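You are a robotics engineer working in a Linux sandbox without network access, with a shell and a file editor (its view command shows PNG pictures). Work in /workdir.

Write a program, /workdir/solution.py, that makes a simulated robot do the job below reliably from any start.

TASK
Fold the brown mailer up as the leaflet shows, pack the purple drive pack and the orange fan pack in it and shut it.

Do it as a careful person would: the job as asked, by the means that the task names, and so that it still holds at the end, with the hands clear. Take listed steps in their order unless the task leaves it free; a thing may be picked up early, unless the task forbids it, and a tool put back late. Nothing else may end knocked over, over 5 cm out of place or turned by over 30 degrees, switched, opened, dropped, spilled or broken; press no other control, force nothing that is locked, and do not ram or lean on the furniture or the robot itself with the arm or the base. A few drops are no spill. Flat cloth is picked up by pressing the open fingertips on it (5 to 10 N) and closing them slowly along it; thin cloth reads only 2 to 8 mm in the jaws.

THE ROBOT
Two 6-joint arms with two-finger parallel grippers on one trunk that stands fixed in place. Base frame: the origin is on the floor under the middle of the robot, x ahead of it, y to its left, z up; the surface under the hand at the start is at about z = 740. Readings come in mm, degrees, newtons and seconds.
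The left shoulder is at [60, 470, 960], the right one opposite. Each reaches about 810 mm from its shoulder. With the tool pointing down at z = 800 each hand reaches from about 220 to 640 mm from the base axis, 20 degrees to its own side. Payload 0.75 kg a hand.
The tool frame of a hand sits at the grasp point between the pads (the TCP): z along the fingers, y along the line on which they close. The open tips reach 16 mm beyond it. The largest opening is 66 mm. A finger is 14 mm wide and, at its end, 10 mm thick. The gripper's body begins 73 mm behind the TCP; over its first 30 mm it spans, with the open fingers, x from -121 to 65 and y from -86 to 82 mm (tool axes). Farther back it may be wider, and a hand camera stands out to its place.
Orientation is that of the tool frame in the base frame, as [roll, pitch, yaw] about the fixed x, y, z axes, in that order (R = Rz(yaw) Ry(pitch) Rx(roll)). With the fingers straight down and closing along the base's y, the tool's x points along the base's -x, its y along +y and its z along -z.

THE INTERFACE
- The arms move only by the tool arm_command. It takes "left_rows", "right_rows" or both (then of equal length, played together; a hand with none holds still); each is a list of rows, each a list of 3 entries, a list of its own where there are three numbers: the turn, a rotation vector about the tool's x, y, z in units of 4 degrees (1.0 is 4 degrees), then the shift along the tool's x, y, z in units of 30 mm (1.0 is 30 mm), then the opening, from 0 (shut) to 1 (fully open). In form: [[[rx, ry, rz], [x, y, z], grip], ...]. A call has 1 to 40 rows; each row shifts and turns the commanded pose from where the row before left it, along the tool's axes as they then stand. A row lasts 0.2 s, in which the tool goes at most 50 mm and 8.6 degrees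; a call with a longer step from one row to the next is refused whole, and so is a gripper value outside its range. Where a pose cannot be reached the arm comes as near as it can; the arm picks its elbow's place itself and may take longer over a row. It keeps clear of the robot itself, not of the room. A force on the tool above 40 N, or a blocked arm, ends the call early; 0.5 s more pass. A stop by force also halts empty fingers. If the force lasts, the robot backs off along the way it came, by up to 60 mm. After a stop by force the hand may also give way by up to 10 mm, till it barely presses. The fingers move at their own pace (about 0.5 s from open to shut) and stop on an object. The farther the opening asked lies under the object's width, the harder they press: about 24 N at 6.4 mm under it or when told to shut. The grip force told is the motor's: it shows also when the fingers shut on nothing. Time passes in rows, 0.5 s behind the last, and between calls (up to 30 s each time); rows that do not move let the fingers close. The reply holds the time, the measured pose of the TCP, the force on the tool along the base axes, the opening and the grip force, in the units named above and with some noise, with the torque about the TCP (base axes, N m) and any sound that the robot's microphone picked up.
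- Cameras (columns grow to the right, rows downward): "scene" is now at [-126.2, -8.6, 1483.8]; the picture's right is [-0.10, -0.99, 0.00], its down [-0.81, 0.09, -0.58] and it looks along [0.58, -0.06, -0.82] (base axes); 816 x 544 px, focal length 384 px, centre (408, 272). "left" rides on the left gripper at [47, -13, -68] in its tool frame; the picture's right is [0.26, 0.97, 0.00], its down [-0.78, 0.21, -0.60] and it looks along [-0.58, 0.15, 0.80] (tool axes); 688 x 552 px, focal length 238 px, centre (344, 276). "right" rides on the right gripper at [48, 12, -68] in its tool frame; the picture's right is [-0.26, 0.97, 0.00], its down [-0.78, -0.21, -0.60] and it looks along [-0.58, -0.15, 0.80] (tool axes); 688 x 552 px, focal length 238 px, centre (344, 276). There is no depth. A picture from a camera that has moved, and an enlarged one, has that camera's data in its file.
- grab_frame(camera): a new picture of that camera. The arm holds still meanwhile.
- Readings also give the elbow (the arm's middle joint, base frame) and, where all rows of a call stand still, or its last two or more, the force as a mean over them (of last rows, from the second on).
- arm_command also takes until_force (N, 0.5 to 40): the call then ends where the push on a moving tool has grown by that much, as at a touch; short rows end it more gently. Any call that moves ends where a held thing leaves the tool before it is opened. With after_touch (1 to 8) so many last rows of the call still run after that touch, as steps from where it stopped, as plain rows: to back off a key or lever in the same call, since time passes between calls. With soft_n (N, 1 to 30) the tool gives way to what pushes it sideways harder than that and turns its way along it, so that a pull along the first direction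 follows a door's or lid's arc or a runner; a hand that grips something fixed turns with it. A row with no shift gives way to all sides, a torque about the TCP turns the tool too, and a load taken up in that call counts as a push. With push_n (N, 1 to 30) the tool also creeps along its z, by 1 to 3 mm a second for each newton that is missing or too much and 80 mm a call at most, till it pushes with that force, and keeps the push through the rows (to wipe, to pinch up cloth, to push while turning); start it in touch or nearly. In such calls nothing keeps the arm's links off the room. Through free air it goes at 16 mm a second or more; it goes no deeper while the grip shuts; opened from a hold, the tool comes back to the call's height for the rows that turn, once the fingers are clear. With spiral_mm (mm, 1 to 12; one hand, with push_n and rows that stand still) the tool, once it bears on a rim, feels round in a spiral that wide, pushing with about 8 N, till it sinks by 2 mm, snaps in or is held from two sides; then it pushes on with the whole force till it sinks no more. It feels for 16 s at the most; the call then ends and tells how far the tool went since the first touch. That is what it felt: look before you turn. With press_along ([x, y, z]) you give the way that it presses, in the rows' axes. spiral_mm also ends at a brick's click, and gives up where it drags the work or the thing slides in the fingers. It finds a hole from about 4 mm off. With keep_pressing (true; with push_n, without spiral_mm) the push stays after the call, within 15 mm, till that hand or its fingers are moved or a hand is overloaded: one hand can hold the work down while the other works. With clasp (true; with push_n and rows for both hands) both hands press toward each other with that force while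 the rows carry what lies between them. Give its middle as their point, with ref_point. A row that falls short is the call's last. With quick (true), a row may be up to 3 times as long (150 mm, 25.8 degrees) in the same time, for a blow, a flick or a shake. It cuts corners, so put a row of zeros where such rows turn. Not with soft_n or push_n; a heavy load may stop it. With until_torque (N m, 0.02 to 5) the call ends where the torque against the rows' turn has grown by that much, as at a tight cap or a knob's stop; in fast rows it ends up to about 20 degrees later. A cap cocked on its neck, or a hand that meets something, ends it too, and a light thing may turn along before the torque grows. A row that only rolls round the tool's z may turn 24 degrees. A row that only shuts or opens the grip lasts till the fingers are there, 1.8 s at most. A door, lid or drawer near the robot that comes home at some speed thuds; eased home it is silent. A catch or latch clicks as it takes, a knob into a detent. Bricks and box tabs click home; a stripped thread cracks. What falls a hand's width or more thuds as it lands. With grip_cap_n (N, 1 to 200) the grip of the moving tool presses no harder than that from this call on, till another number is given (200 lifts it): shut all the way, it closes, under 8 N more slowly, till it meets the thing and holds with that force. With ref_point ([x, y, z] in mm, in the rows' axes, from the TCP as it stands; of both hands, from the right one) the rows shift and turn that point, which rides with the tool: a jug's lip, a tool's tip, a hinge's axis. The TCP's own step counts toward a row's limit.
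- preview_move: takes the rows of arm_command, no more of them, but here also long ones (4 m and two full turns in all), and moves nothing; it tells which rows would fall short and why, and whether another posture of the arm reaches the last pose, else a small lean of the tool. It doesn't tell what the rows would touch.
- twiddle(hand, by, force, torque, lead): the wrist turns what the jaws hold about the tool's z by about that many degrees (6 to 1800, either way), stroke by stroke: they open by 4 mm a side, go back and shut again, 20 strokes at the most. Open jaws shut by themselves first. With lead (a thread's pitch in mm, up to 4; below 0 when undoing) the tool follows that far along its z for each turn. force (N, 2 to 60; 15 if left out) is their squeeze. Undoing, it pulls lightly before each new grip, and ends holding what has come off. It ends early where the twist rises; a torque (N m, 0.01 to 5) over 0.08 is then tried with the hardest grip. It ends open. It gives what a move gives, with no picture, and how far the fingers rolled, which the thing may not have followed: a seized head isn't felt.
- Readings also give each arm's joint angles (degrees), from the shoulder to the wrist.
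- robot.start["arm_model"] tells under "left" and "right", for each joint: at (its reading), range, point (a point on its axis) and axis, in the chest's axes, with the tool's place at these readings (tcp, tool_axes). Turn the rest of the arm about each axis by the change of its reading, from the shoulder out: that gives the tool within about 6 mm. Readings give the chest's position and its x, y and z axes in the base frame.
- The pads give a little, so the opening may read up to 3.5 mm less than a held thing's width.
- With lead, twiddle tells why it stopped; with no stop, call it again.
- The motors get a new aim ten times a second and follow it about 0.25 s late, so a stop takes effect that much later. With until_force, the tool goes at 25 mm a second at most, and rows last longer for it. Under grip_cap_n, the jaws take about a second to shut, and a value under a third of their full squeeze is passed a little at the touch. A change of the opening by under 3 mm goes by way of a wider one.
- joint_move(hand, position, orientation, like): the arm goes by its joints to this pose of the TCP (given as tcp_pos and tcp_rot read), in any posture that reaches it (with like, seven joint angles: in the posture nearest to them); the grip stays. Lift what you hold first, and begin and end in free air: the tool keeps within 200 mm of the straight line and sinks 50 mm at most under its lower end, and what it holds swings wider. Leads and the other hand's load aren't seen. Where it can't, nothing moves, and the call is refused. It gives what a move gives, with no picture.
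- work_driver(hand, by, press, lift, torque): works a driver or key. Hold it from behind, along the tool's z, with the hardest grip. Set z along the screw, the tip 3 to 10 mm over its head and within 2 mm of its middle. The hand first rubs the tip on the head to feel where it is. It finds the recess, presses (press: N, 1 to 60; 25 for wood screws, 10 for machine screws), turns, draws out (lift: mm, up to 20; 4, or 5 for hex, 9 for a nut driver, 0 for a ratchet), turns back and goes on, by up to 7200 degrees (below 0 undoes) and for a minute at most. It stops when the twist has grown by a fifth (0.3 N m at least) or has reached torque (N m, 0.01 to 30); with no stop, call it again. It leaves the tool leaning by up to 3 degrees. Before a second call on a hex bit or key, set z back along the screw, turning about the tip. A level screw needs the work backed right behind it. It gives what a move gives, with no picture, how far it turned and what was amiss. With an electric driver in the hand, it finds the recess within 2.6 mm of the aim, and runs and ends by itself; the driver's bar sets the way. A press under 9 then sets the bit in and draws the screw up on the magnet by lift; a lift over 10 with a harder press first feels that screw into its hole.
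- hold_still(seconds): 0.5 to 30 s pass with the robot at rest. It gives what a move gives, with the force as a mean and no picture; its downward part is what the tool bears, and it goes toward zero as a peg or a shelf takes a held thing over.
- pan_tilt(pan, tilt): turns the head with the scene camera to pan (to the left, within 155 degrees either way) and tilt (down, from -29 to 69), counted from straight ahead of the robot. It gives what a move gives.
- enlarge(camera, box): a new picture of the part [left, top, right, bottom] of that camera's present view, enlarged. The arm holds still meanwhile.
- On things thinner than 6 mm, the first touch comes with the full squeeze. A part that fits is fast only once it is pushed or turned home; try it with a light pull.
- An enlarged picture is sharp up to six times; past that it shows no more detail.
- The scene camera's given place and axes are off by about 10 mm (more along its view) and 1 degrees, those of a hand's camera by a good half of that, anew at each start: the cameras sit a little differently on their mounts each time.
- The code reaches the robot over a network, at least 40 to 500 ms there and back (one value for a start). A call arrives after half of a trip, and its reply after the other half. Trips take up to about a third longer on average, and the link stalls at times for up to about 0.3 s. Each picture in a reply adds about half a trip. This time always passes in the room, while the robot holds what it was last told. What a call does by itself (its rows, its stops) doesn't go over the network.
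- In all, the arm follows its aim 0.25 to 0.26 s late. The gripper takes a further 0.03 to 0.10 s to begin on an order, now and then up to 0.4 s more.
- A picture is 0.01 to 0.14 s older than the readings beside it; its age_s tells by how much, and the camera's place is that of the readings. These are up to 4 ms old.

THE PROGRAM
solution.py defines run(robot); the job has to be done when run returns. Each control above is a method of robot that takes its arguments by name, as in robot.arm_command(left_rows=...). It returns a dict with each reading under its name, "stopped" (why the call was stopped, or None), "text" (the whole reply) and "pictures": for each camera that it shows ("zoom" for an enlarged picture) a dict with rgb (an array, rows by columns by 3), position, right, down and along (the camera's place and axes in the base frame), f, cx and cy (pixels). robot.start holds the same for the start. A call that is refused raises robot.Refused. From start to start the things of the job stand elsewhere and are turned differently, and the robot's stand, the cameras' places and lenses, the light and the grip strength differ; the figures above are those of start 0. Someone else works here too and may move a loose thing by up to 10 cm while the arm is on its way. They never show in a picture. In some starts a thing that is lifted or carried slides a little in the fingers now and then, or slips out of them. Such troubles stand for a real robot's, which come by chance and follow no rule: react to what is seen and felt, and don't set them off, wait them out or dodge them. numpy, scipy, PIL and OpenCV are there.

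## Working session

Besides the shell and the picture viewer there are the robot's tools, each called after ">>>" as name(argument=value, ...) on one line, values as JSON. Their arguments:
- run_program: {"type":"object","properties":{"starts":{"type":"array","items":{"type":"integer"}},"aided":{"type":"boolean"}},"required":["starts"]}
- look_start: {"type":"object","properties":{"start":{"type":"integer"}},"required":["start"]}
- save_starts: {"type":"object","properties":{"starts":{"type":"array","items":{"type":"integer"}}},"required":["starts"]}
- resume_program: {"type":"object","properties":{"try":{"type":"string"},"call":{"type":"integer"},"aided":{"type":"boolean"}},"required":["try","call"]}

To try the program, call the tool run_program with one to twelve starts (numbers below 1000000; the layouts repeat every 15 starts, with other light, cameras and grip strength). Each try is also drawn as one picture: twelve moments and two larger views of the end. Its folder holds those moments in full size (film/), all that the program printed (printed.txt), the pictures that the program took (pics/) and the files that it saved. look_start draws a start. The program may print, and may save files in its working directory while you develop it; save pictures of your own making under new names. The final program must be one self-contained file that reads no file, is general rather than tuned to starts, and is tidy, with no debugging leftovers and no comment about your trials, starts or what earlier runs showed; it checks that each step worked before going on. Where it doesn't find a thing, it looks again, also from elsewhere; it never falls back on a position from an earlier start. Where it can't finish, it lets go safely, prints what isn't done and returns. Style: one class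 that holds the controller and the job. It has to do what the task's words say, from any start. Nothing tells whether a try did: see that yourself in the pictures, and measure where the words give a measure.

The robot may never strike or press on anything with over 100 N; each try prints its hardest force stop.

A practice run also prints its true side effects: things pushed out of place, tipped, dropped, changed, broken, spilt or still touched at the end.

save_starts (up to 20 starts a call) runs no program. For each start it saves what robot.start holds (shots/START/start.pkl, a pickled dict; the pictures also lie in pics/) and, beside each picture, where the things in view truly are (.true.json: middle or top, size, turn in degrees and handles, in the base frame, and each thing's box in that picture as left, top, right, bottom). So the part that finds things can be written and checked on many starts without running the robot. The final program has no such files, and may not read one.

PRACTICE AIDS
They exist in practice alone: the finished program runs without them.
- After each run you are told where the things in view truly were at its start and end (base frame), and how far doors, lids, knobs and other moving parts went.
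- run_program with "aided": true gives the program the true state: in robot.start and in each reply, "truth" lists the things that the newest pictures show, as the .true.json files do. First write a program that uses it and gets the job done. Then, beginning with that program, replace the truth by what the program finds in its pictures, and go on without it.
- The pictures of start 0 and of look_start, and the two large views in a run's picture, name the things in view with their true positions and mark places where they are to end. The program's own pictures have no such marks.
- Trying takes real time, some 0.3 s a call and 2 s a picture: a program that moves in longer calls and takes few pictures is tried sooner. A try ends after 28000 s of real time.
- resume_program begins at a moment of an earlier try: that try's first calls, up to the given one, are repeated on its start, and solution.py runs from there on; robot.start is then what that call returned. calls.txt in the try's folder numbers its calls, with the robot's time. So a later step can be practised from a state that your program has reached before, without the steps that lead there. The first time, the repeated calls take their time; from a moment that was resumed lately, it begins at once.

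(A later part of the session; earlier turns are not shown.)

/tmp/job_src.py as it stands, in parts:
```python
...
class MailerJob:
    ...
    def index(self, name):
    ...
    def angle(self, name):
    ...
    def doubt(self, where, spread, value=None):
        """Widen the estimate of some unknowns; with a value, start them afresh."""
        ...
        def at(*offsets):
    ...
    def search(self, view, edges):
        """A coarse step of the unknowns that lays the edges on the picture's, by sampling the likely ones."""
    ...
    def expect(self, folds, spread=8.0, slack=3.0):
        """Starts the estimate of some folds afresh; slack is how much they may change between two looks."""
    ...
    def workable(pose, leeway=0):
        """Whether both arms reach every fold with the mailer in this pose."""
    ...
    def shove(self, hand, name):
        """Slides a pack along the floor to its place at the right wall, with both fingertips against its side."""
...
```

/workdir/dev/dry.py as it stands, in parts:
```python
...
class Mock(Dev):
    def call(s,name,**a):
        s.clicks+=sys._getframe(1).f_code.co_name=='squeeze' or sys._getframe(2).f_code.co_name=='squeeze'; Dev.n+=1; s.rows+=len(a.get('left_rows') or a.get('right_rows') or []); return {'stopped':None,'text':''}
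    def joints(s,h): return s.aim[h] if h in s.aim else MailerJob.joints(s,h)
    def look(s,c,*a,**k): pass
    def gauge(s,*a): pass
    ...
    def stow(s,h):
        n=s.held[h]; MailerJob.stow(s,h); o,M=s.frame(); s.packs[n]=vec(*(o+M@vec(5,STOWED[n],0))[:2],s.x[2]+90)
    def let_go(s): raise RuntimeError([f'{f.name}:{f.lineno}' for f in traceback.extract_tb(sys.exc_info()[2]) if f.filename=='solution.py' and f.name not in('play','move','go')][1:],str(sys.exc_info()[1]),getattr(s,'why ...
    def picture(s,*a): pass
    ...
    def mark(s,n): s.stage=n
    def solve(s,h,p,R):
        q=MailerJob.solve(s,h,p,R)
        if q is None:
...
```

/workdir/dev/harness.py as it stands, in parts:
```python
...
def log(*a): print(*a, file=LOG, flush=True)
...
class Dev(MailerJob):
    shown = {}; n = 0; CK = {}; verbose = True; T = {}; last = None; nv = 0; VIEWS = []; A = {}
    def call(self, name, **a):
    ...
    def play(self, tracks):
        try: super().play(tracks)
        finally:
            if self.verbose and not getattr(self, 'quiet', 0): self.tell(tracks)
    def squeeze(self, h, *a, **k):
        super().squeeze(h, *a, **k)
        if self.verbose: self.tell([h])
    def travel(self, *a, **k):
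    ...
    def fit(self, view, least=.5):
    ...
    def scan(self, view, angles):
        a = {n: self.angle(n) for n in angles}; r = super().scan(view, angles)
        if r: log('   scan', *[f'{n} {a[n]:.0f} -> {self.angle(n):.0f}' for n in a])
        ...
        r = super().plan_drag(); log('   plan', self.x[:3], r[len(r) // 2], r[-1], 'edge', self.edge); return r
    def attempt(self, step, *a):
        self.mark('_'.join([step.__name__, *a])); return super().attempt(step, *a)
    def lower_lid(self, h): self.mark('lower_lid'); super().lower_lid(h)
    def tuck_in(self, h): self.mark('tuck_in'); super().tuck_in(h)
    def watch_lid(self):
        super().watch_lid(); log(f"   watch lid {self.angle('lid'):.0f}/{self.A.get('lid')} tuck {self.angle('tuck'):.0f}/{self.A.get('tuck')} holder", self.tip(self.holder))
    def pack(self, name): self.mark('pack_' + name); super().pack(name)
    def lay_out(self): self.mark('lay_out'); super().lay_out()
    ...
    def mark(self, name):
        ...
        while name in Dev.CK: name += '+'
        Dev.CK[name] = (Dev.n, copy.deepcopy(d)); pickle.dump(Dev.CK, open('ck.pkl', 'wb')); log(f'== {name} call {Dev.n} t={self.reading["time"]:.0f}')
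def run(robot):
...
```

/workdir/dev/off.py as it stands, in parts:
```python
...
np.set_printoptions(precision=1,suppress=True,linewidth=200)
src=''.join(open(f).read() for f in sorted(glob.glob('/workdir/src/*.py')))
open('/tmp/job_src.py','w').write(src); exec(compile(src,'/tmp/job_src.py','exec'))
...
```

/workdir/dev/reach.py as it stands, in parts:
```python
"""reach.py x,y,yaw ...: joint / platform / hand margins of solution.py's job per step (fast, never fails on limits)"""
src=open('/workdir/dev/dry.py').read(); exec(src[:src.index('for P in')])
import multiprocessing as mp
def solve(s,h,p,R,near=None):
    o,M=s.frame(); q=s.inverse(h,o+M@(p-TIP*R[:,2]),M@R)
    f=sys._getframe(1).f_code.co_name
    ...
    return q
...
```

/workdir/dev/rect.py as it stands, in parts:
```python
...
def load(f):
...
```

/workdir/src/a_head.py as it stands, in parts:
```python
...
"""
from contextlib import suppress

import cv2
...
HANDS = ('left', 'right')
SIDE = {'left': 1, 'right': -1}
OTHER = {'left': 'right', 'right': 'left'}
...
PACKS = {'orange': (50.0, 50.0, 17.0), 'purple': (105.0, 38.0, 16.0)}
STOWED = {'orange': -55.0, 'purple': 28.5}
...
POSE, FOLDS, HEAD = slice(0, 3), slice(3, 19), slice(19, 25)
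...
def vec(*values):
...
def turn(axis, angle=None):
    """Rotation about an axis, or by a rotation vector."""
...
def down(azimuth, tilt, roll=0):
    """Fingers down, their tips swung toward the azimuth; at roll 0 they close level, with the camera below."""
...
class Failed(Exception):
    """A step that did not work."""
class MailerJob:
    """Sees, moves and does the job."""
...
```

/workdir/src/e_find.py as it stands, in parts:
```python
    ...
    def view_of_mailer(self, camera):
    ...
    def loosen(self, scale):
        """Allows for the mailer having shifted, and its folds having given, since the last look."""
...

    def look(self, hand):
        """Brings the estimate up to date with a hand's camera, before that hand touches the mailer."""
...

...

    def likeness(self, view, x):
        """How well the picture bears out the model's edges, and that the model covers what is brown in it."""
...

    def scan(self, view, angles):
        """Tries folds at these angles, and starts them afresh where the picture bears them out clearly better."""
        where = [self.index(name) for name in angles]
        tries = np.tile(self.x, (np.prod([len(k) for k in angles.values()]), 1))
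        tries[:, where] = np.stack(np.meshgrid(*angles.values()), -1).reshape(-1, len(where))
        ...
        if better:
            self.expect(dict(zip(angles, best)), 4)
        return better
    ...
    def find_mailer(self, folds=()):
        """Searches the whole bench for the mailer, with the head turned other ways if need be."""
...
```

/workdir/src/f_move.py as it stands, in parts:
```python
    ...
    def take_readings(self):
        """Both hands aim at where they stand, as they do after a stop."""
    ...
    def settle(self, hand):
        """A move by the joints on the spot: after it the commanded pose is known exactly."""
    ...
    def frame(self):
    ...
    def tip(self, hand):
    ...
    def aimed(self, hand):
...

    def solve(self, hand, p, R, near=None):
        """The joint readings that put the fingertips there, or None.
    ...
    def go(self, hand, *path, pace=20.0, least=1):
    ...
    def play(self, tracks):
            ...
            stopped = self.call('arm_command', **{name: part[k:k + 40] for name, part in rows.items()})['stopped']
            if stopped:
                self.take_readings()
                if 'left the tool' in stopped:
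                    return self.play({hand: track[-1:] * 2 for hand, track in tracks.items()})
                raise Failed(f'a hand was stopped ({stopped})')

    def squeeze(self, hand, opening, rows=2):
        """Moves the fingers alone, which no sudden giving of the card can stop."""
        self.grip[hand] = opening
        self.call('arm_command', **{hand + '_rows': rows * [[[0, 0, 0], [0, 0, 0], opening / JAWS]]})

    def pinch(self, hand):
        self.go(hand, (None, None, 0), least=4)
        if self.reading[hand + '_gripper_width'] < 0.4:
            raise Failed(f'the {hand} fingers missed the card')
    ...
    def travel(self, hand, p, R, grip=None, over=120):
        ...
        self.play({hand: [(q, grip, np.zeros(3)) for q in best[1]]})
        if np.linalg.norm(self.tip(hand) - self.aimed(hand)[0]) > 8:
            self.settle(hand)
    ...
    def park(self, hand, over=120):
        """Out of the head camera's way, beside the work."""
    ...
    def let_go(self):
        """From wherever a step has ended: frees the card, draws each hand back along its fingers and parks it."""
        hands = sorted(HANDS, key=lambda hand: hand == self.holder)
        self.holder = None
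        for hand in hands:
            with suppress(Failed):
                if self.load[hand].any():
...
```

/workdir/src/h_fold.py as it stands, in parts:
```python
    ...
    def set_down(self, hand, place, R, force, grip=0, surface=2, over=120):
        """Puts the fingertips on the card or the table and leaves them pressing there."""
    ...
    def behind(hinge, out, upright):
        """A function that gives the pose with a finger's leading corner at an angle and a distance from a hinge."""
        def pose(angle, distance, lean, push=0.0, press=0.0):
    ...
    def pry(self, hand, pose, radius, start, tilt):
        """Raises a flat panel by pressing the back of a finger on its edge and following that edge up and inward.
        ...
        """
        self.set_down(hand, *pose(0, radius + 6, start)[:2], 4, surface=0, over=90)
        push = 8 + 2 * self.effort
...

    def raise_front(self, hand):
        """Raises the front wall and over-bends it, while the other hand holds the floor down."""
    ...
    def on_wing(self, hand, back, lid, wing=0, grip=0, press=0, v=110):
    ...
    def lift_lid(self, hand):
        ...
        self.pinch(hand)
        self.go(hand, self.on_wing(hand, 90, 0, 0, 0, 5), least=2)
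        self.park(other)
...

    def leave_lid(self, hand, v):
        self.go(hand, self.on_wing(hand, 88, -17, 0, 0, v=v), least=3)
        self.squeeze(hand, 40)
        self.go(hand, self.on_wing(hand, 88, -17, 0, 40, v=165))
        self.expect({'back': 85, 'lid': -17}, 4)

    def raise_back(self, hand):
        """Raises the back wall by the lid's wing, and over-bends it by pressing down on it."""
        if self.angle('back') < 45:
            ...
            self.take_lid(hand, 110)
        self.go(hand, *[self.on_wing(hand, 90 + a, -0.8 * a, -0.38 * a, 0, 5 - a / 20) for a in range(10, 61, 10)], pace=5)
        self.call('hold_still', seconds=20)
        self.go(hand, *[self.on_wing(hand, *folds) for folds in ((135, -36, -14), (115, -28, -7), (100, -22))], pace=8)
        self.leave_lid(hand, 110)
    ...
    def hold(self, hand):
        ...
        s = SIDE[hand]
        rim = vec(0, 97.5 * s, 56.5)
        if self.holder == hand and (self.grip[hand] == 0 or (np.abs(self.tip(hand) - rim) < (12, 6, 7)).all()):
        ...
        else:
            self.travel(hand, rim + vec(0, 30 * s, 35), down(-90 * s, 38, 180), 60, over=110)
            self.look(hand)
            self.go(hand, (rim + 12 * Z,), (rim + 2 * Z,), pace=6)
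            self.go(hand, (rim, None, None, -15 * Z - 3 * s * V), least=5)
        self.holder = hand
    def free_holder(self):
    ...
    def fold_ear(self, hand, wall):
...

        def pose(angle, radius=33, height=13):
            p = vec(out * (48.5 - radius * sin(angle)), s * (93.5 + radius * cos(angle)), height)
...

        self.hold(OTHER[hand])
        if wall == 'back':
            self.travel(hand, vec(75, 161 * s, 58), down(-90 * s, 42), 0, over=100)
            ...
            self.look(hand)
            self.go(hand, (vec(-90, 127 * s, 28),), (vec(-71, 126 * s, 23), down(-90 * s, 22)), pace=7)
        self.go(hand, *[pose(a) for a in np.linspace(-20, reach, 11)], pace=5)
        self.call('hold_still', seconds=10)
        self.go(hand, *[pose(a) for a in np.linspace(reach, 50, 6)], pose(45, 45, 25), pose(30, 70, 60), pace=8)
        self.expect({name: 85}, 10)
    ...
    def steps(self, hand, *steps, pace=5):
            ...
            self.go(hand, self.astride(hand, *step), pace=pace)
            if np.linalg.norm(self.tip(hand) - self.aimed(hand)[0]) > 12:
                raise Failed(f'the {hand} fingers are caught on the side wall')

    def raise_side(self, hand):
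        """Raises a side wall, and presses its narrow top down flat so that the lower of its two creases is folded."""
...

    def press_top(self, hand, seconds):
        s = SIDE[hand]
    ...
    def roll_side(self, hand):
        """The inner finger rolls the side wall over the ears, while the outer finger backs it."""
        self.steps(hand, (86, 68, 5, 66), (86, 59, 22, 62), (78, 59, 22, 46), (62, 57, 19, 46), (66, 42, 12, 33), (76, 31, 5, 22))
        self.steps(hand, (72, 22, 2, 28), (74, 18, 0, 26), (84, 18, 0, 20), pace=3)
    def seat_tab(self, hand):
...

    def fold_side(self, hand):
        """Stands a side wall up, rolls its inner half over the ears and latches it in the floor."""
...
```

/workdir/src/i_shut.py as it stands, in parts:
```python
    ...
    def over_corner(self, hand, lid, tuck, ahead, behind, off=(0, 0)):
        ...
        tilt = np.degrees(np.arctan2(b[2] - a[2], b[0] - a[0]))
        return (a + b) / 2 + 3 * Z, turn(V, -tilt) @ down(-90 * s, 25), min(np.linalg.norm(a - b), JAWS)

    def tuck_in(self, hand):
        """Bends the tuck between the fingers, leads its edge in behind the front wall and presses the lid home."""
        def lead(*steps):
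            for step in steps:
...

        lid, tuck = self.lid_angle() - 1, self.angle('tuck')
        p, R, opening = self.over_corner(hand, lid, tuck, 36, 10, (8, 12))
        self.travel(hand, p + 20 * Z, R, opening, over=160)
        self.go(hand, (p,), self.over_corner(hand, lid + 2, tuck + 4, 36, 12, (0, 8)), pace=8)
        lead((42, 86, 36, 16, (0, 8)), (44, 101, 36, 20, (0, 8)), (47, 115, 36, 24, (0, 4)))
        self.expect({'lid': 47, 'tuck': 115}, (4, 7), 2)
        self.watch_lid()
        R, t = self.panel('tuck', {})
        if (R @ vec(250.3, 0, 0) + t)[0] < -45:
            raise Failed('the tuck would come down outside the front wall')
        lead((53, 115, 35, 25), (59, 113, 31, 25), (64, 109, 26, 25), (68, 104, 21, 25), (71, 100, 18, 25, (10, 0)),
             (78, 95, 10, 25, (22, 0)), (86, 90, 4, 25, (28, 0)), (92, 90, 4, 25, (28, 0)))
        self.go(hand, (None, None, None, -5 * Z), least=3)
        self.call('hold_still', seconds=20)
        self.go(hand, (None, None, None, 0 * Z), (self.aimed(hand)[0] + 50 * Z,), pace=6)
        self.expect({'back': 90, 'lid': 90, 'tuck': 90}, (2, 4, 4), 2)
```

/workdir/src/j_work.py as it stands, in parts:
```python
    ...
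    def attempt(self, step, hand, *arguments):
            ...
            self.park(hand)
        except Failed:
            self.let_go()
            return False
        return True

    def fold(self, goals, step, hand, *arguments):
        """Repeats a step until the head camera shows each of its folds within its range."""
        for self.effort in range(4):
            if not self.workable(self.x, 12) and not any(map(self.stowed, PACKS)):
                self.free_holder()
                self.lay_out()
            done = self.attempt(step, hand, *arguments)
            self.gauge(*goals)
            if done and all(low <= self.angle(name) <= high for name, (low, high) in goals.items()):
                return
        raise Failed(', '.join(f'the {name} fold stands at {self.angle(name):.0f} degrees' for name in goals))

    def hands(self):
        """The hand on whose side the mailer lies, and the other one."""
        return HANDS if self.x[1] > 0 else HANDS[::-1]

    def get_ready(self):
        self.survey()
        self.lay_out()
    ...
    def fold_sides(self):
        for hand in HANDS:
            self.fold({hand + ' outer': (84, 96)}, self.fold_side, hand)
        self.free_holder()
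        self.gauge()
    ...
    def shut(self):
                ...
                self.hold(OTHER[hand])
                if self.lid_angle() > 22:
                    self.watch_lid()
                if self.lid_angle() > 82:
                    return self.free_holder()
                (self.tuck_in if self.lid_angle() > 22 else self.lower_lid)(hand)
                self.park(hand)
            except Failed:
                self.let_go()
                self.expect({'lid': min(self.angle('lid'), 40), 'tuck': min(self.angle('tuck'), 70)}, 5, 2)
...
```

```bash
cd /workdir; for d in runs/05[014]_start*; do python3 - $d <<'E'
import sys,re
L=open(sys.argv[1]+'/log.txt').read().split('\n')
for i,l in enumerate(L):
    m=re.match(r'#\d+ ([lr])\[\s*(-?\d+)\s+(-?\d+)\s+(-?\d+)\] e',l)
    if m and (int(m[2]),abs(int(m[3]))) in ((0,222),(155,144),(-114,30),(-113,30)) and int(m[4])<9:
        f=lambda s:re.sub(r'\s+',' ',re.search(r'e\[.*?\] F\[.*?\]',s)[0])
        nxt=next(x for x in L[i+1:] if re.match(r'#\d+ [lr]\[',x)); prv=next(x for x in L[i-1::-1] if re.match(r'#\d+ [lr]\[',x))
        print(sys.argv[1][7:].replace('_start',':'),m[1],m[2],f(prv),'>',f(l),'|',re.sub(r'base.*?\] -?\d+','',nxt.split('|')[1])[:30])
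E
done | sort -k3,3 -k2,2
```

```text
0:13 l -113 e[-0.1 -0.5 0.4] F[-2 2 4] > e[1. 0.1 0.1] F[-4 2 9] |   F=47
1:11 l -113 e[ 0.4 -0.1 0.8] F[-1 2 2] > e[0.9 0.2 0.6] F[-6 2 5] |   F=49
1:3 l -113 e[ 0.2 -1.5 1.4] F[-5 4 1] > e[ 1.5 -1.2 0.9] F[-9 3 4] |   F=17
1:3 l -113 e[ 1. -0.8 1.6] F[-3 3 4] > e[-1.7 -1.8 1.5] F[-8 2 12] |   F=55
1:3 l -113 e[ 1.9 -1.7 1.9] F[-1 0 5] > e[18.8 4.1 1.2] F[ 1 -2 4] |   F=82
1:3 l -113 e[ 2.2 -0.3 2.1] F[-2 3 2] > e[13.1 2.7 1.7] F[-1 0 3] |   F=77
4:1 l -113 e[ 0.2 -0. 0. ] F[ 2 -2 9] > e[ 0.5 -0.2 -0. ] F[-7 4 8] |   F=46
0:14 r -113 e[-0.6 -1.5 0. ] F[-2 -2 5] > e[ 0.8 -1.4 0. ] F[-6 -1 3] |   F=45
0:6 r -113 e[0.8 0.1 1.5] F[-1 -4 9] > e[-0.4 0.7 1.1] F[-5 -1 5] |   F=44
1:0 r -113 e[1.8 0.1 0.2] F[0 0 4] > e[0.8 0.1 0.1] F[-4 6 9] |   F=41
1:14 r -113 e[ 0.3 -0.8 0.3] F[1 1 6] > e[ 0.9 -0.6 0.3] F[-6 0 5] |   F=48
1:4 r -113 e[-0.3 -0.3 0.6] F[ 0 0 11] > e[ 0.4 -0.1 0.4] F[-5 -1 4] |   F=45
1:9 r -113 e[0.6 0.5 3.7] F[-3 -4 5] > e[-3.1 1.6 3.6] F[-7 -3 10] |   F=40
4:0 r -113 e[ 0.7 -0.4 0.1] F[-1 -4 8] > e[ 0.5 -0.6 0.1] F[-5 2 7] |   F=46
4:2 r -113 e[0.5 0.6 1.7] F[-2 -3 3] > e[-0.5 0.9 1.6] F[-5 -1 5] |   F=45
4:4 r -113 e[0.9 0.1 0.3] F[-1 -3 7] > e[0.5 0.6 0.4] F[-6 -2 7] |   F=43
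4:5 r -113 e[-0.7 0.5 1. ] F[0 2 5] > e[0.5 0. 0.8] F[-5 0 5] |   F=45
4:9 r -113 e[0.1 1.6 3.6] F[-2 -2 5] > e[-1.2 2.6 3.5] F[-5 1 11] |   F=40
0:13 l 0 e[ 0.1 -1.4 0.5] F[-3 2 8] > e[ 0.6 -1.5 0.6] F[-2 8 4] |   Lt=11 Li=44
0:14 l 0 e[-0.1 -0.6 -0. ] F[-2 0 8] > e[ 1. -0.6 -0. ] F[-4 8 5] |   Lt=12 Li=46
0:6 l 0 e[-0.1 0.5 -0.3] F[1 1 7] > e[-0.3 -1.1 -0.5] F[-2 7 3] |   Lt=20 Li=36
1:0 l 0 e[ 0.7 -0.5 0.5] F[-1 1 4] > e[ 1.2 -0.5 0.2] F[-2 7 4] |   Lt=12 Li=46
1:11 l 0 e[-0.5 0.3 -0.4] F[-2 1 5] > e[-0.5 -1.8 -0.2] F[0 7 0] |   Lt=13 Li=43
1:14 l 0 e[ 0.8 -0.2 0.3] F[0 1 0] > e[-0.2 -1.2 0.1] F[-2 6 4] |   Lt=12 Li=46
1:3 l 0 e[-0.2 -0.2 0. ] F[0 0 9] > e[ 0.1 -2.1 0.2] F[-2 7 5] |   Lt=12 Li=45
1:4 l 0 e[ 0.1 -0.2 -1. ] F[1 0 3] > e[-0.8 -1.6 -1.1] F[-2 6 2] |   Lt=18 Li=38
1:9 l 0 e[-0.8 0.9 -1.6] F[0 1 6] > e[-0.3 -1.4 -1.4] F[-1 5 2] |   Lt=15 Li=42
4:0 l 0 e[0.4 0.5 0.2] F[-1 1 9] > e[ 0.8 -1. 0.1] F[-1 6 1] |   Lt=25 Li=31
4:1 l 0 e[-0.3 0.7 -1. ] F[-3 2 2] > e[-0.5 -1.6 -0.8] F[-3 7 1] |   Lt=17 Li=38
4:2 l 0 e[-0.3 -1.1 -0.9] F[-1 1 7] > e[ 1.3 -1.1 -0.5] F[-3 8 3] |   Lt=13 Li=45
4:4 l 0 e[ 0. 0.1 -1.1] F[ 2 -1 6] > e[-0.4 -1.4 -1.1] F[-3 6 4] |   Lt=12 Li=45
4:5 l 0 e[-2. 0.9 0. ] F[-4 1 0] > e[ 0.1 -0.7 -0.7] F[-2 3 1] |   Lt=26 Li=27
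0:13 r 0 e[ 0.4 0.4 -0.4] F[ 1 -1 3] > e[-0.9 2.2 -0.4] F[-2 -6 4] |   Rt=21 Ri=32
0:14 r 0 e[ 0. -0.1 -0.3] F[0 1 5] > e[ 0.8 2.2 -0.3] F[ 0 -5 0] |   Rt=19 Ri=38
0:6 r 0 e[-0.7 -0.5 0. ] F[ 0 -1 3] > e[-2.1 0.2 -0.1] F[-3 -9 6] |   Rt=12 Ri=46
1:0 r 0 e[0.3 0.3 0.4] F[ 1 2 10] > e[0.6 1.3 0.6] F[ -4 -11 5] |   Rt=11 Ri=45
1:11 r 0 e[-0.2 -0.6 -0.3] F[-2 -1 5] > e[ 0.2 0.9 -0.2] F[-2 -6 2] |   Rt=14 Ri=42
1:14 r 0 e[-0.8 -0.7 -0.3] F[-3 -3 6] > e[ 0.5 2.1 -0.4] F[-1 -4 1] |   Rt=18 Ri=39
1:3 r 0 e[-1. 0.7 -1.1] F[-2 0 4] > e[ 0.1 1.4 -1. ] F[-2 -6 4] |   Rt=14 Ri=43
1:4 r 0 e[-1.2 -0.6 0.4] F[-1 -1 2] > e[-1. 1.1 0.1] F[-4 -6 6] |   Rt=13 Ri=43
1:9 r 0 e[ 0.2 -0.5 2.8] F[-5 -4 10] > e[1.3 0.9 2.9] F[-3 -8 8] |   Rt=12 Ri=44
4:0 r 0 e[-0.3 0.3 0.4] F[1 2 6] > e[-0.4 1.3 0.1] F[ -3 -10 4] |   Rt=11 Ri=45
4:1 r 0 e[ 0.1 0.4 -1.4] F[-2 -2 2] > e[ 0.9 12.6 1.9] F[1 0 0] |  
4:1 r 0 e[-0.6 -1.2 -2.2] F[0 1 5] > e[0. 9.7 0.8] F[ 1 1 -2] |  
4:1 r 0 e[-0.7 -1.1 -1.4] F[ 0 -2 3] > e[-0.6 13.6 2.9] F[ 1 0 -1] |  
4:1 r 0 e[-1.4 -0.4 -1.4] F[-1 2 3] > e[-0. 5.5 -0.4] F[-3 -9 0] |   Rt=21 Ri=31
4:2 r 0 e[-0.6 0.1 0.2] F[-1 -1 2] > e[-0.3 0.9 -0. ] F[-2 -8 9] |   Rt=13 Ri=44
4:4 r 0 e[ 0.1 -0.3 0.5] F[ 0 -1 4] > e[-1.2 1. 0.4] F[ -4 -10 5] |   Rt=11 Ri=44
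4:5 r 0 e[-0.2 -0.5 -0.2] F[1 1 5] > e[-1.1 2. 0.1] F[-1 -7 0] |   Rt=12 Ri=48
0:14 l 155 e[-0.1 0.5 0.9] F[-2 2 6] > e[ 0.2 -2.4 0.6] F[-1 5 2] |   Lw=54
0:6 l 155 e[0.1 0.1 0.8] F[0 0 5] > e[-0. -1.6 0.4] F[-1 5 7] |   Lw=55
1:0 l 155 e[-0.1 0.4 1.1] F[-2 1 9] > e[ 1.1 -0.2 1.2] F[1 4 5] |   Lw=53
1:14 l 155 e[-0.4 -0.1 1. ] F[-1 1 8] > e[ 0. -2.2 1.1] F[-2 8 4] |   Lw=55
1:4 l 155 e[-0.2 -1. 0.7] F[-2 1 7] > e[-0.2 -2.7 0.8] F[-3 7 2] |   Lw=55
1:9 l 155 e[-1.9 0.1 0.2] F[-2 3 2] > e[-0.6 -2.7 0.1] F[-2 6 7] |   Lw=53
4:0 l 155 e[ 0.9 -1.6 1.4] F[ 1 -1 4] > e[ 0.5 -2.4 1.5] F[-2 8 3] |   Lw=53
4:0 l 155 e[-0.1 -0. 1.4] F[2 1 3] > e[ 0.2 -3. 1.3] F[1 4 0] |  
4:2 l 155 e[ 0.8 -0.8 0.8] F[0 0 5] > e[ 1.2 -2.4 0.9] F[-2 6 3] |   Lw=53
4:4 l 155 e[-0.4 -0.2 0.6] F[-1 0 8] > e[-0.1 -3.1 0.7] F[-2 6 2] |   Lw=55
4:5 l 155 e[-1.4 -0.5 0.4] F[-1 1 2] > e[ 1.7 -2.7 0.2] F[-2 5 2] |   Lw=18
4:5 l 155 e[-2.2 -1. -0.2] F[-2 1 2] > e[ 0. -2.3 -0.1] F[-1 8 5] |   Lw=57
4:9 l 155 e[-0.5 0.5 0.1] F[ 2 -1 4] > e[-0.3 -2.3 0.1] F[-2 4 4] |   Lw=52
0:13 r 155 e[-0.6 1.4 0.7] F[1 0 5] > e[-0.2 0.8 0.9] F[ 0 -5 4] |   Rw=58
1:11 r 155 e[0.1 0.6 1.1] F[-3 -2 4] > e[0.4 2.2 1.1] F[ 0 -6 3] |   Rw=53
1:3 r 155 e[0.5 0.6 0.7] F[-1 -2 3] > e[-1.4 2.2 0.7] F[-1 -7 1] |   Rw=54
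4:1 r 155 e[-0.2 0.8 -0.5] F[1 1 8] > e[-1.1 3.1 -0. ] F[-2 -3 0] |   Rw=52
```

```bash
cd /workdir; cp -r src /tmp/src_bak8; cat dev/ed.py; cat > /tmp/e.py <<'E'
import sys; sys.path.insert(0,'/workdir/dev')
from ed import *
import os; os.chdir('/workdir')
def S(f,a,b):
    p='/workdir/src/'+f; t=open(p).read(); assert t.count(a)==1,(f,a,t.count(a)); open(p,'w').write(t.replace(a,b))
def B(f,a,b,new):
    p='/workdir/src/'+f; t=open(p).read(); i=t.index(a); k=len(t) if b is None else t.index(b,i+1); open(p,'w').write(t[:i]+new+t[k:])
S('a_head.py','from contextlib import suppress\n','import re\nfrom contextlib import suppress\n')
B('e_find.py','    def look(self','    def likeness','''    def look(self, hand, angles=None):
        """Brings the estimate up to date with a hand's camera; some folds may stand at any of the given angles."""
        view, before = self.view_of_mailer(hand), self.x[:2].copy()
        self.loosen(0.4)
        self.scan(view, angles)
        if self.fit(view, 0.7):
            return True
        self.gauge()
        if np.linalg.norm(self.x[:2] - before) > 20:
            raise Failed('the mailer was not where it had been')
        self.scan(view, angles)
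        return self.fit(view, 0.55)

    def gauge(self, goals=None):
        """Brings the estimate up to date with the head camera; folds may stand anywhere on the way to their goals."""
        angles = {name: np.arange(min(low, 0), high + 11, 7 * len(goals) - 3) for name, (low, high) in (goals or {}).items()}
        before = self.x.copy(), self.P.copy()
        with suppress(Failed):
            for scale in (1, 4, None):
                if scale is None:
                    self.find_mailer(angles)
                view = self.view_of_mailer('scene')
                self.loosen(scale or 1)
                fitted = self.fit(view, 0.7)
                if self.scan(view, angles) or not fitted:
                    fitted = self.fit(view, 0.6 if scale is None else 0.7)
                if fitted:
                    return
        self.x, self.P = before
        raise Failed('the mailer does not look as it should')

''')
S('e_find.py','''        where = [self.index(name) for name in angles]
        tries = np.tile''','''        if not angles:
            return False
        where = [self.index(name) for name in angles]
        tries = np.tile''')
S('e_find.py',"self.expect(dict(zip(angles, best)), 4)","self.expect(dict(zip(angles, best)), 2 + 2 * len(angles))")
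B('f_move.py',"            if stopped:\n","    def squeeze",'''            if stopped:
                idle = {hand: (self.aim[hand], self.load[hand]) for hand in HANDS if hand not in tracks}
                self.take_readings()
                row = re.search(r'row (\\d+).*left the tool', stopped)
                if not row:
                    raise Failed(f'a hand was stopped ({stopped})')
                for hand in HANDS:
                    self.aim[hand], self.load[hand] = idle.get(hand, (self.aim[hand], self.load[hand]))
                    self.settle(hand)
                return self.play({hand: track[min(k + int(row[1]), steps - 1):] for hand, track in tracks.items()})

''')
S('f_move.py',"        self.go(hand, (None, None, 0), least=4)\n        if self.reading","        self.squeeze(hand, 0, 3)\n        if self.reading")
S('f_move.py',"        self.holder = None\n        for hand in hands:","        self.holder = None\n        self.doubt(FOLDS, 2 * self.slack[FOLDS])\n        for hand in hands:")
B('h_fold.py',"        self.set_down(hand, *pose(0, radius + 6","    def raise_front",'''        def at(angle, *rest):
            p, *others = pose(angle, *rest)
            return p + level * Z, *others

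        self.set_down(hand, *pose(0, radius + 6, start)[:2], 8, surface=0, over=90)
        level, push = self.lag(hand)[2], 9 + self.effort
        self.go(hand, at(0, radius, start, push + 4, 6), pace=1.5)
        self.go(hand, at(0, radius, start, push, 2), least=2)
        self.go(hand, at(4, radius, start, push, -2), *[at(a, radius, start, push - (push - 6) * a / 25) for a in (11, 18, 25)],
                at(35, radius, 0.6 * start, 4.5), at(45, radius - 1, 0, 3), at(56, radius - 5, tilt, 1.5), pace=4)

''')
S('f_move.py',"    def solve(self",'''    def lag(self, hand):
        """How far the fingertips are off their aim."""
        return self.tip(hand) - self.aimed(hand)[0]

    def solve(self''')
S('f_move.py',"np.linalg.norm(self.tip(hand) - self.aimed(hand)[0]) > 8","np.linalg.norm(self.lag(hand)) > 8")
S('h_fold.py',"np.linalg.norm(self.tip(hand) - self.aimed(hand)[0]) > 12","np.linalg.norm(self.lag(hand)) > 12")
B('h_fold.py',"    def leave_lid","    def raise_back",'''    def leave_lid(self, hand, v):
        """Lets the lid go while still pressing, so that its spring does not shift the mailer."""
        self.go(hand, self.on_wing(hand, 85, -17, 0, 0, 6, v), pace=4, least=3)
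        self.squeeze(hand, 40)
        self.go(hand, (None, None, None, 0 * Z), self.on_wing(hand, 85, -17, 0, 40, v=165))
        self.expect({'back': 84, 'lid': -17}, 4)

''')
S('h_fold.py',"self.go(hand, self.on_wing(hand, 90, 0, 0, 0, 5), least=2)","self.go(hand, self.on_wing(hand, 90, 0, 0, 0, 7), least=2)")
S('h_fold.py',"0, 5 - a / 20) for a","0, 7 - a / 12) for a")
S('h_fold.py',"self.go(hand, *[self.on_wing(hand, *folds) for folds in ((135, -36, -14), (115, -28, -7), (100, -22))], pace=8)",
  "self.go(hand, self.on_wing(hand, 135, -36, -14), self.on_wing(hand, 115, -28, -7, 0, 2), self.on_wing(hand, 100, -22, 0, 0, 5), pace=8)")
S('h_fold.py',"rim = vec(0, 97.5 * s, 56.5)","rim = vec(0, 97 * s, 56.5)")
S('h_fold.py',"down(-90 * s, 38, 180), 60, over=110)","down(-90 * s, 36, 180), 60, over=110)")
S('h_fold.py',"-15 * Z - 3 * s * V), least=5)","-15 * Z - 4.5 * s * V), least=5)")
S('h_fold.py',"def pose(angle, radius=33, height=13):","def pose(angle, radius=33, height=17 + out):")
S('h_fold.py',"pose(45, 45, 25), pose(30, 70, 60)","pose(45, 45, 28), pose(30, 70, 60)")
S('h_fold.py',"(vec(-90, 127 * s, 28),), (vec(-71, 126 * s, 23),","(vec(-90, 127 * s, 28),), (vec(-71, 126 * s, 24),")
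B('h_fold.py',"    def raise_side","    def press_top",'''    def raise_side(self, hand, walls):
        """Raises a side wall, and presses its narrow top down flat so that the lower of its two creases is folded."""
        s, angles = SIDE[hand], None
        if self.angle(walls[0]) < 18:
            self.pry(hand, self.behind((0, 156.4 * s), s * V, down(0, 8, 180)), 55.9, -15, 5)
            self.steps(hand, (170, 62, 10, 0), (145, 79, 15, 0), (115, 88, 20, 0), (100, 88, 20, 0))
            self.steps(hand, (140, 95, 20, 0), (210, 85, 20, 0), pace=12)
            self.expect(dict(zip(walls, (27, 7, 32))), 6)
            angles = dict(zip(walls, ((0, 27), (0, 7), (0, 16, 32))))
        else:
            self.travel(hand, *self.astride(hand, 210, 85, 20, 0))
        self.look(hand, angles)
        if self.angle(walls[0]) < 12:
            raise Failed(f'the {hand} side wall did not come up')
        self.steps(hand, (210, 18, 20, 0), pace=12)
        self.steps(hand, (178, 19, 20, 0), (150, 32, 20, 0), (128, 43, 20, 0), (112, 48, 15, 0), (110, 60, 8, 0), (106, 71, 4, 0))
        self.steps(hand, (99, 71, 2, 0), pace=2)
        self.call('hold_still', seconds=8)
        self.steps(hand, (96, 66, 0, 0), (95, 62, 0, 0), pace=2)
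        self.press_top(hand, 10)
        self.expect(dict(zip(walls, (52, 56, 35))), 15)

''')
S('h_fold.py',"(86, 59, 22, 62), (78, 59, 22, 46), (62, 57, 19, 46)","(88, 60, 28, 66), (81, 59, 27, 52), (62, 57, 19, 46)")
B('h_fold.py',"    def fold_side",None,'''    def fold_side(self, hand, walls):
        """Stands a side wall up, rolls its inner half over the ears and latches it in the floor."""
        if self.angle(walls[0]) < 84 or not self.clicks:
            self.clicks = 0
            self.hold(OTHER[hand])
            self.raise_side(hand, walls)
        if not self.clicks:
            self.roll_side(hand)
            self.seat_tab(hand)
            self.expect(dict.fromkeys(walls, 80), (15, 8, 15))
        if not self.clicks:
            self.steps(hand, (95, 90, 0, 0), (95, 64, 0, 0))
            self.press_top(hand, 1)
        if not self.clicks:
            raise Failed(f'the {hand} tab did not click home')
        self.expect(dict.fromkeys(walls + [hand + ' front ear', hand + ' back ear'], 90), 0.5, 0)
''')
B('i_shut.py',"    def watch_lid","    def lower_lid",'''    def watch_lid(self, hand):
        """Measures the lid and the tuck from the side, as the head camera sees them edge on."""
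        s = SIDE[hand]
        self.travel(hand, (-12, 132 * s, 98), down(-90 * s, 40, 180), 60, over=150)
        if not self.look(hand, {'lid': np.arange(18, 93, 6), 'tuck': np.arange(22, 125, 12)}):
            raise Failed('the lid does not look as it should')

''')
S('i_shut.py',"turn(V, -tilt) @ down(-90 * s, 25)","turn(V, -tilt) @ down(-90 * s, 14)")
B('i_shut.py',"        def lead(*steps)","        self.go(hand, (None, None, None, -5",'''        lid, tuck = self.lid_angle() - 1, self.angle('tuck')
        steps = [(78, 95, 10, 25, (22, 0)), (86, 90, 4, 25, (28, 0)), (92, 90, 4, 25, (28, 0))]
        if lid < 60:
            start = lid, tuck, 36, 10, (8, 12)
            steps[:0] = [(lid + 2, tuck + 4, 36, 12, (0, 8)), (42, 88, 36, 16, (0, 8)), (44, 104, 36, 20, (0, 8)),
                         (47, 119, 36, 24, (0, 4)), (53, 120, 35, 25), (59, 118, 31, 25), (64, 113, 26, 25),
                         (68, 106, 21, 25), (71, 100, 18, 25, (10, 0))]
        else:
            start = lid, 95, 10, 25, (22, 10)
        p, R, opening = self.over_corner(hand, *start)
        self.travel(hand, p + 20 * Z, R, opening, over=160)
        self.go(hand, (p,), pace=8)
        for step in steps:
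            self.go(hand, self.over_corner(hand, *step), pace=3)
''')
B('j_work.py',"    def attempt","    def hands",'''    def fold(self, goals, step, hand, *arguments):
        """Repeats a step until the head camera shows each of its folds within its range."""
        for self.effort in range(5):
            if not self.workable(self.x, 12) and not any(map(self.stowed, PACKS)):
                self.free_holder()
                self.lay_out()
            try:
                step(hand, *arguments)
                self.park(hand)
                self.gauge(goals)
                if all(low <= self.angle(name) <= high for name, (low, high) in goals.items()):
                    return
            except Failed:
                self.let_go()
                self.gauge(goals)
        raise Failed(', '.join(f'the {name} fold stands at {self.angle(name):.0f} degrees' for name in goals))

''')
S('j_work.py',"            self.fold({hand + ' outer': (84, 96)}, self.fold_side, hand)\n",'''            walls = [f'{hand} {name}' for name in ('outer', 'top', 'inner')]
            self.fold(dict(zip(walls, ((84, 96), (40, 96), (40, 115)))), self.fold_side, hand, walls)
            self.expect(dict.fromkeys(walls, 90), 0.5, 0)
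''')
B('j_work.py',"                self.hold(OTHER[hand])\n","            except Failed:\n                self.let_go()\n                self.expect",'''                if self.lid_angle() > 22:
                    self.watch_lid(hand)
                if self.lid_angle() > 82:
                    self.park(hand)
                    return self.free_holder()
                self.hold(OTHER[hand])
                (self.tuck_in if self.lid_angle() > 22 else self.lower_lid)(hand)
''')
p='/workdir/dev/harness.py'; t=open(p).read()
i=t.index("    def attempt("); k=t.index("    def lower_lid")
t=t[:i]+'''    def fold(self, goals, step, *a):
        def marked(*a): self.mark('_'.join([step.__name__, *[k for k in a if isinstance(k, str)]])); step(*a)
        super().fold(goals, marked, *a)
'''+t[k:]
t=t.replace("def watch_lid(self):\n        super().watch_lid()","def watch_lid(self, h):\n        super().watch_lid(h)").replace("holder\", self.tip(self.holder))","holder\", self.holder and self.tip(self.holder))")
t=t.replace("a = {n: self.angle(n) for n in angles};","a = {n: self.angle(n) for n in angles or ()};")
t=t.replace("        try: super().play(tracks)\n","        try:\n            super().play(tracks)\n            for h, t in tracks.items():\n                if not self.load[h].any(): Dev.Q.append((Dev.n, h, np.array([k[0] for k in t]), self.joints(h), self.trim[h] + np.zeros(6), getattr(self, 'quiet', 0)))\n")
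t=t.replace("VIEWS = []; A = {}","VIEWS = []; A = {}; Q = []").replace("pickle.dump(Dev.CK, open('ck.pkl', 'wb'));","pickle.dump(Dev.Q, open('q.pkl', 'wb'));")
open(p,'w').write(t)
p='/workdir/dev/dry.py'; t=open(p).read()
t=t.replace("    def look(s,c,*a,**k): pass","    def look(s,c,*a,**k): return True\n    def shove(s,h,n):\n        MailerJob.shove(s,h,n); o,M=s.frame(); s.packs[n]=vec(*(o+M@vec(5,STOWED[n],0))[:2],s.x[2]+90)")
t=t.replace("s.packs[n]=vec(*(o+M@vec(5,STOWED[n],0))[:2],s.x[2]+90)\n    def let_go","s.packs[n]=vec(*(o+M@vec(5,STOWED[n] if n=='purple' else -26,0))[:2],s.x[2]+90)\n    def let_go")
t=t.replace("def solve(s,h,p,R):\n        q=MailerJob.solve(s,h,p,R)","def solve(s,h,p,R,near=None):\n        q=MailerJob.solve(s,h,p,R,near)")
t=t.replace("s.clicks+=sys._getframe(1).f_code.co_name=='squeeze' or sys._getframe(2).f_code.co_name=='squeeze'","s.clicks+='seat_tab' in (sys._getframe(2).f_code.co_name,sys._getframe(3).f_code.co_name)")
open(p,'w').write(t)
E
python3 /tmp/e.py && bash dev/mk2.sh < /tmp/job.py && time python3 dev/reach.py 345,-50,0 400,-30,-5 345,90,0 395,80,-7 378,10,3 345,0,4 2>&1 | cut -c1-700
```

```text
def sub(f,a,b):
    f='/workdir/'+f; s=open(f).read(); assert s.count(a)==1,(f,a,s.count(a)); open(f,'w').write(s.replace(a,b))
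def block(f,a,b,new):
    f='/workdir/'+f; s=open(f).read(); i=s.index(a); j=s.index(b,i+1) if b else len(s); open(f,'w').write(s[:i]+new+s[j:])
(345, -50, 0)  roll_side:1314 r q5 -4
(400, -30, -5)  
(345, 90, 0)  roll_side:1314 l q5 -21; release:1425 r q1 -2
(395, 80, -7)  roll_side:1314 l q5 -13
(378, 10, 3)  
(345, 0, 4)  
The mailer is folded, packed and shut.
The mailer is folded, packed and shut.
The mailer is folded, packed and shut.
The mailer is folded, packed and shut.
The mailer is folded, packed and shut.
The mailer is folded, packed and shut.
real	0m32.322s
user	0m55.973s
sys	0m4.665s
```

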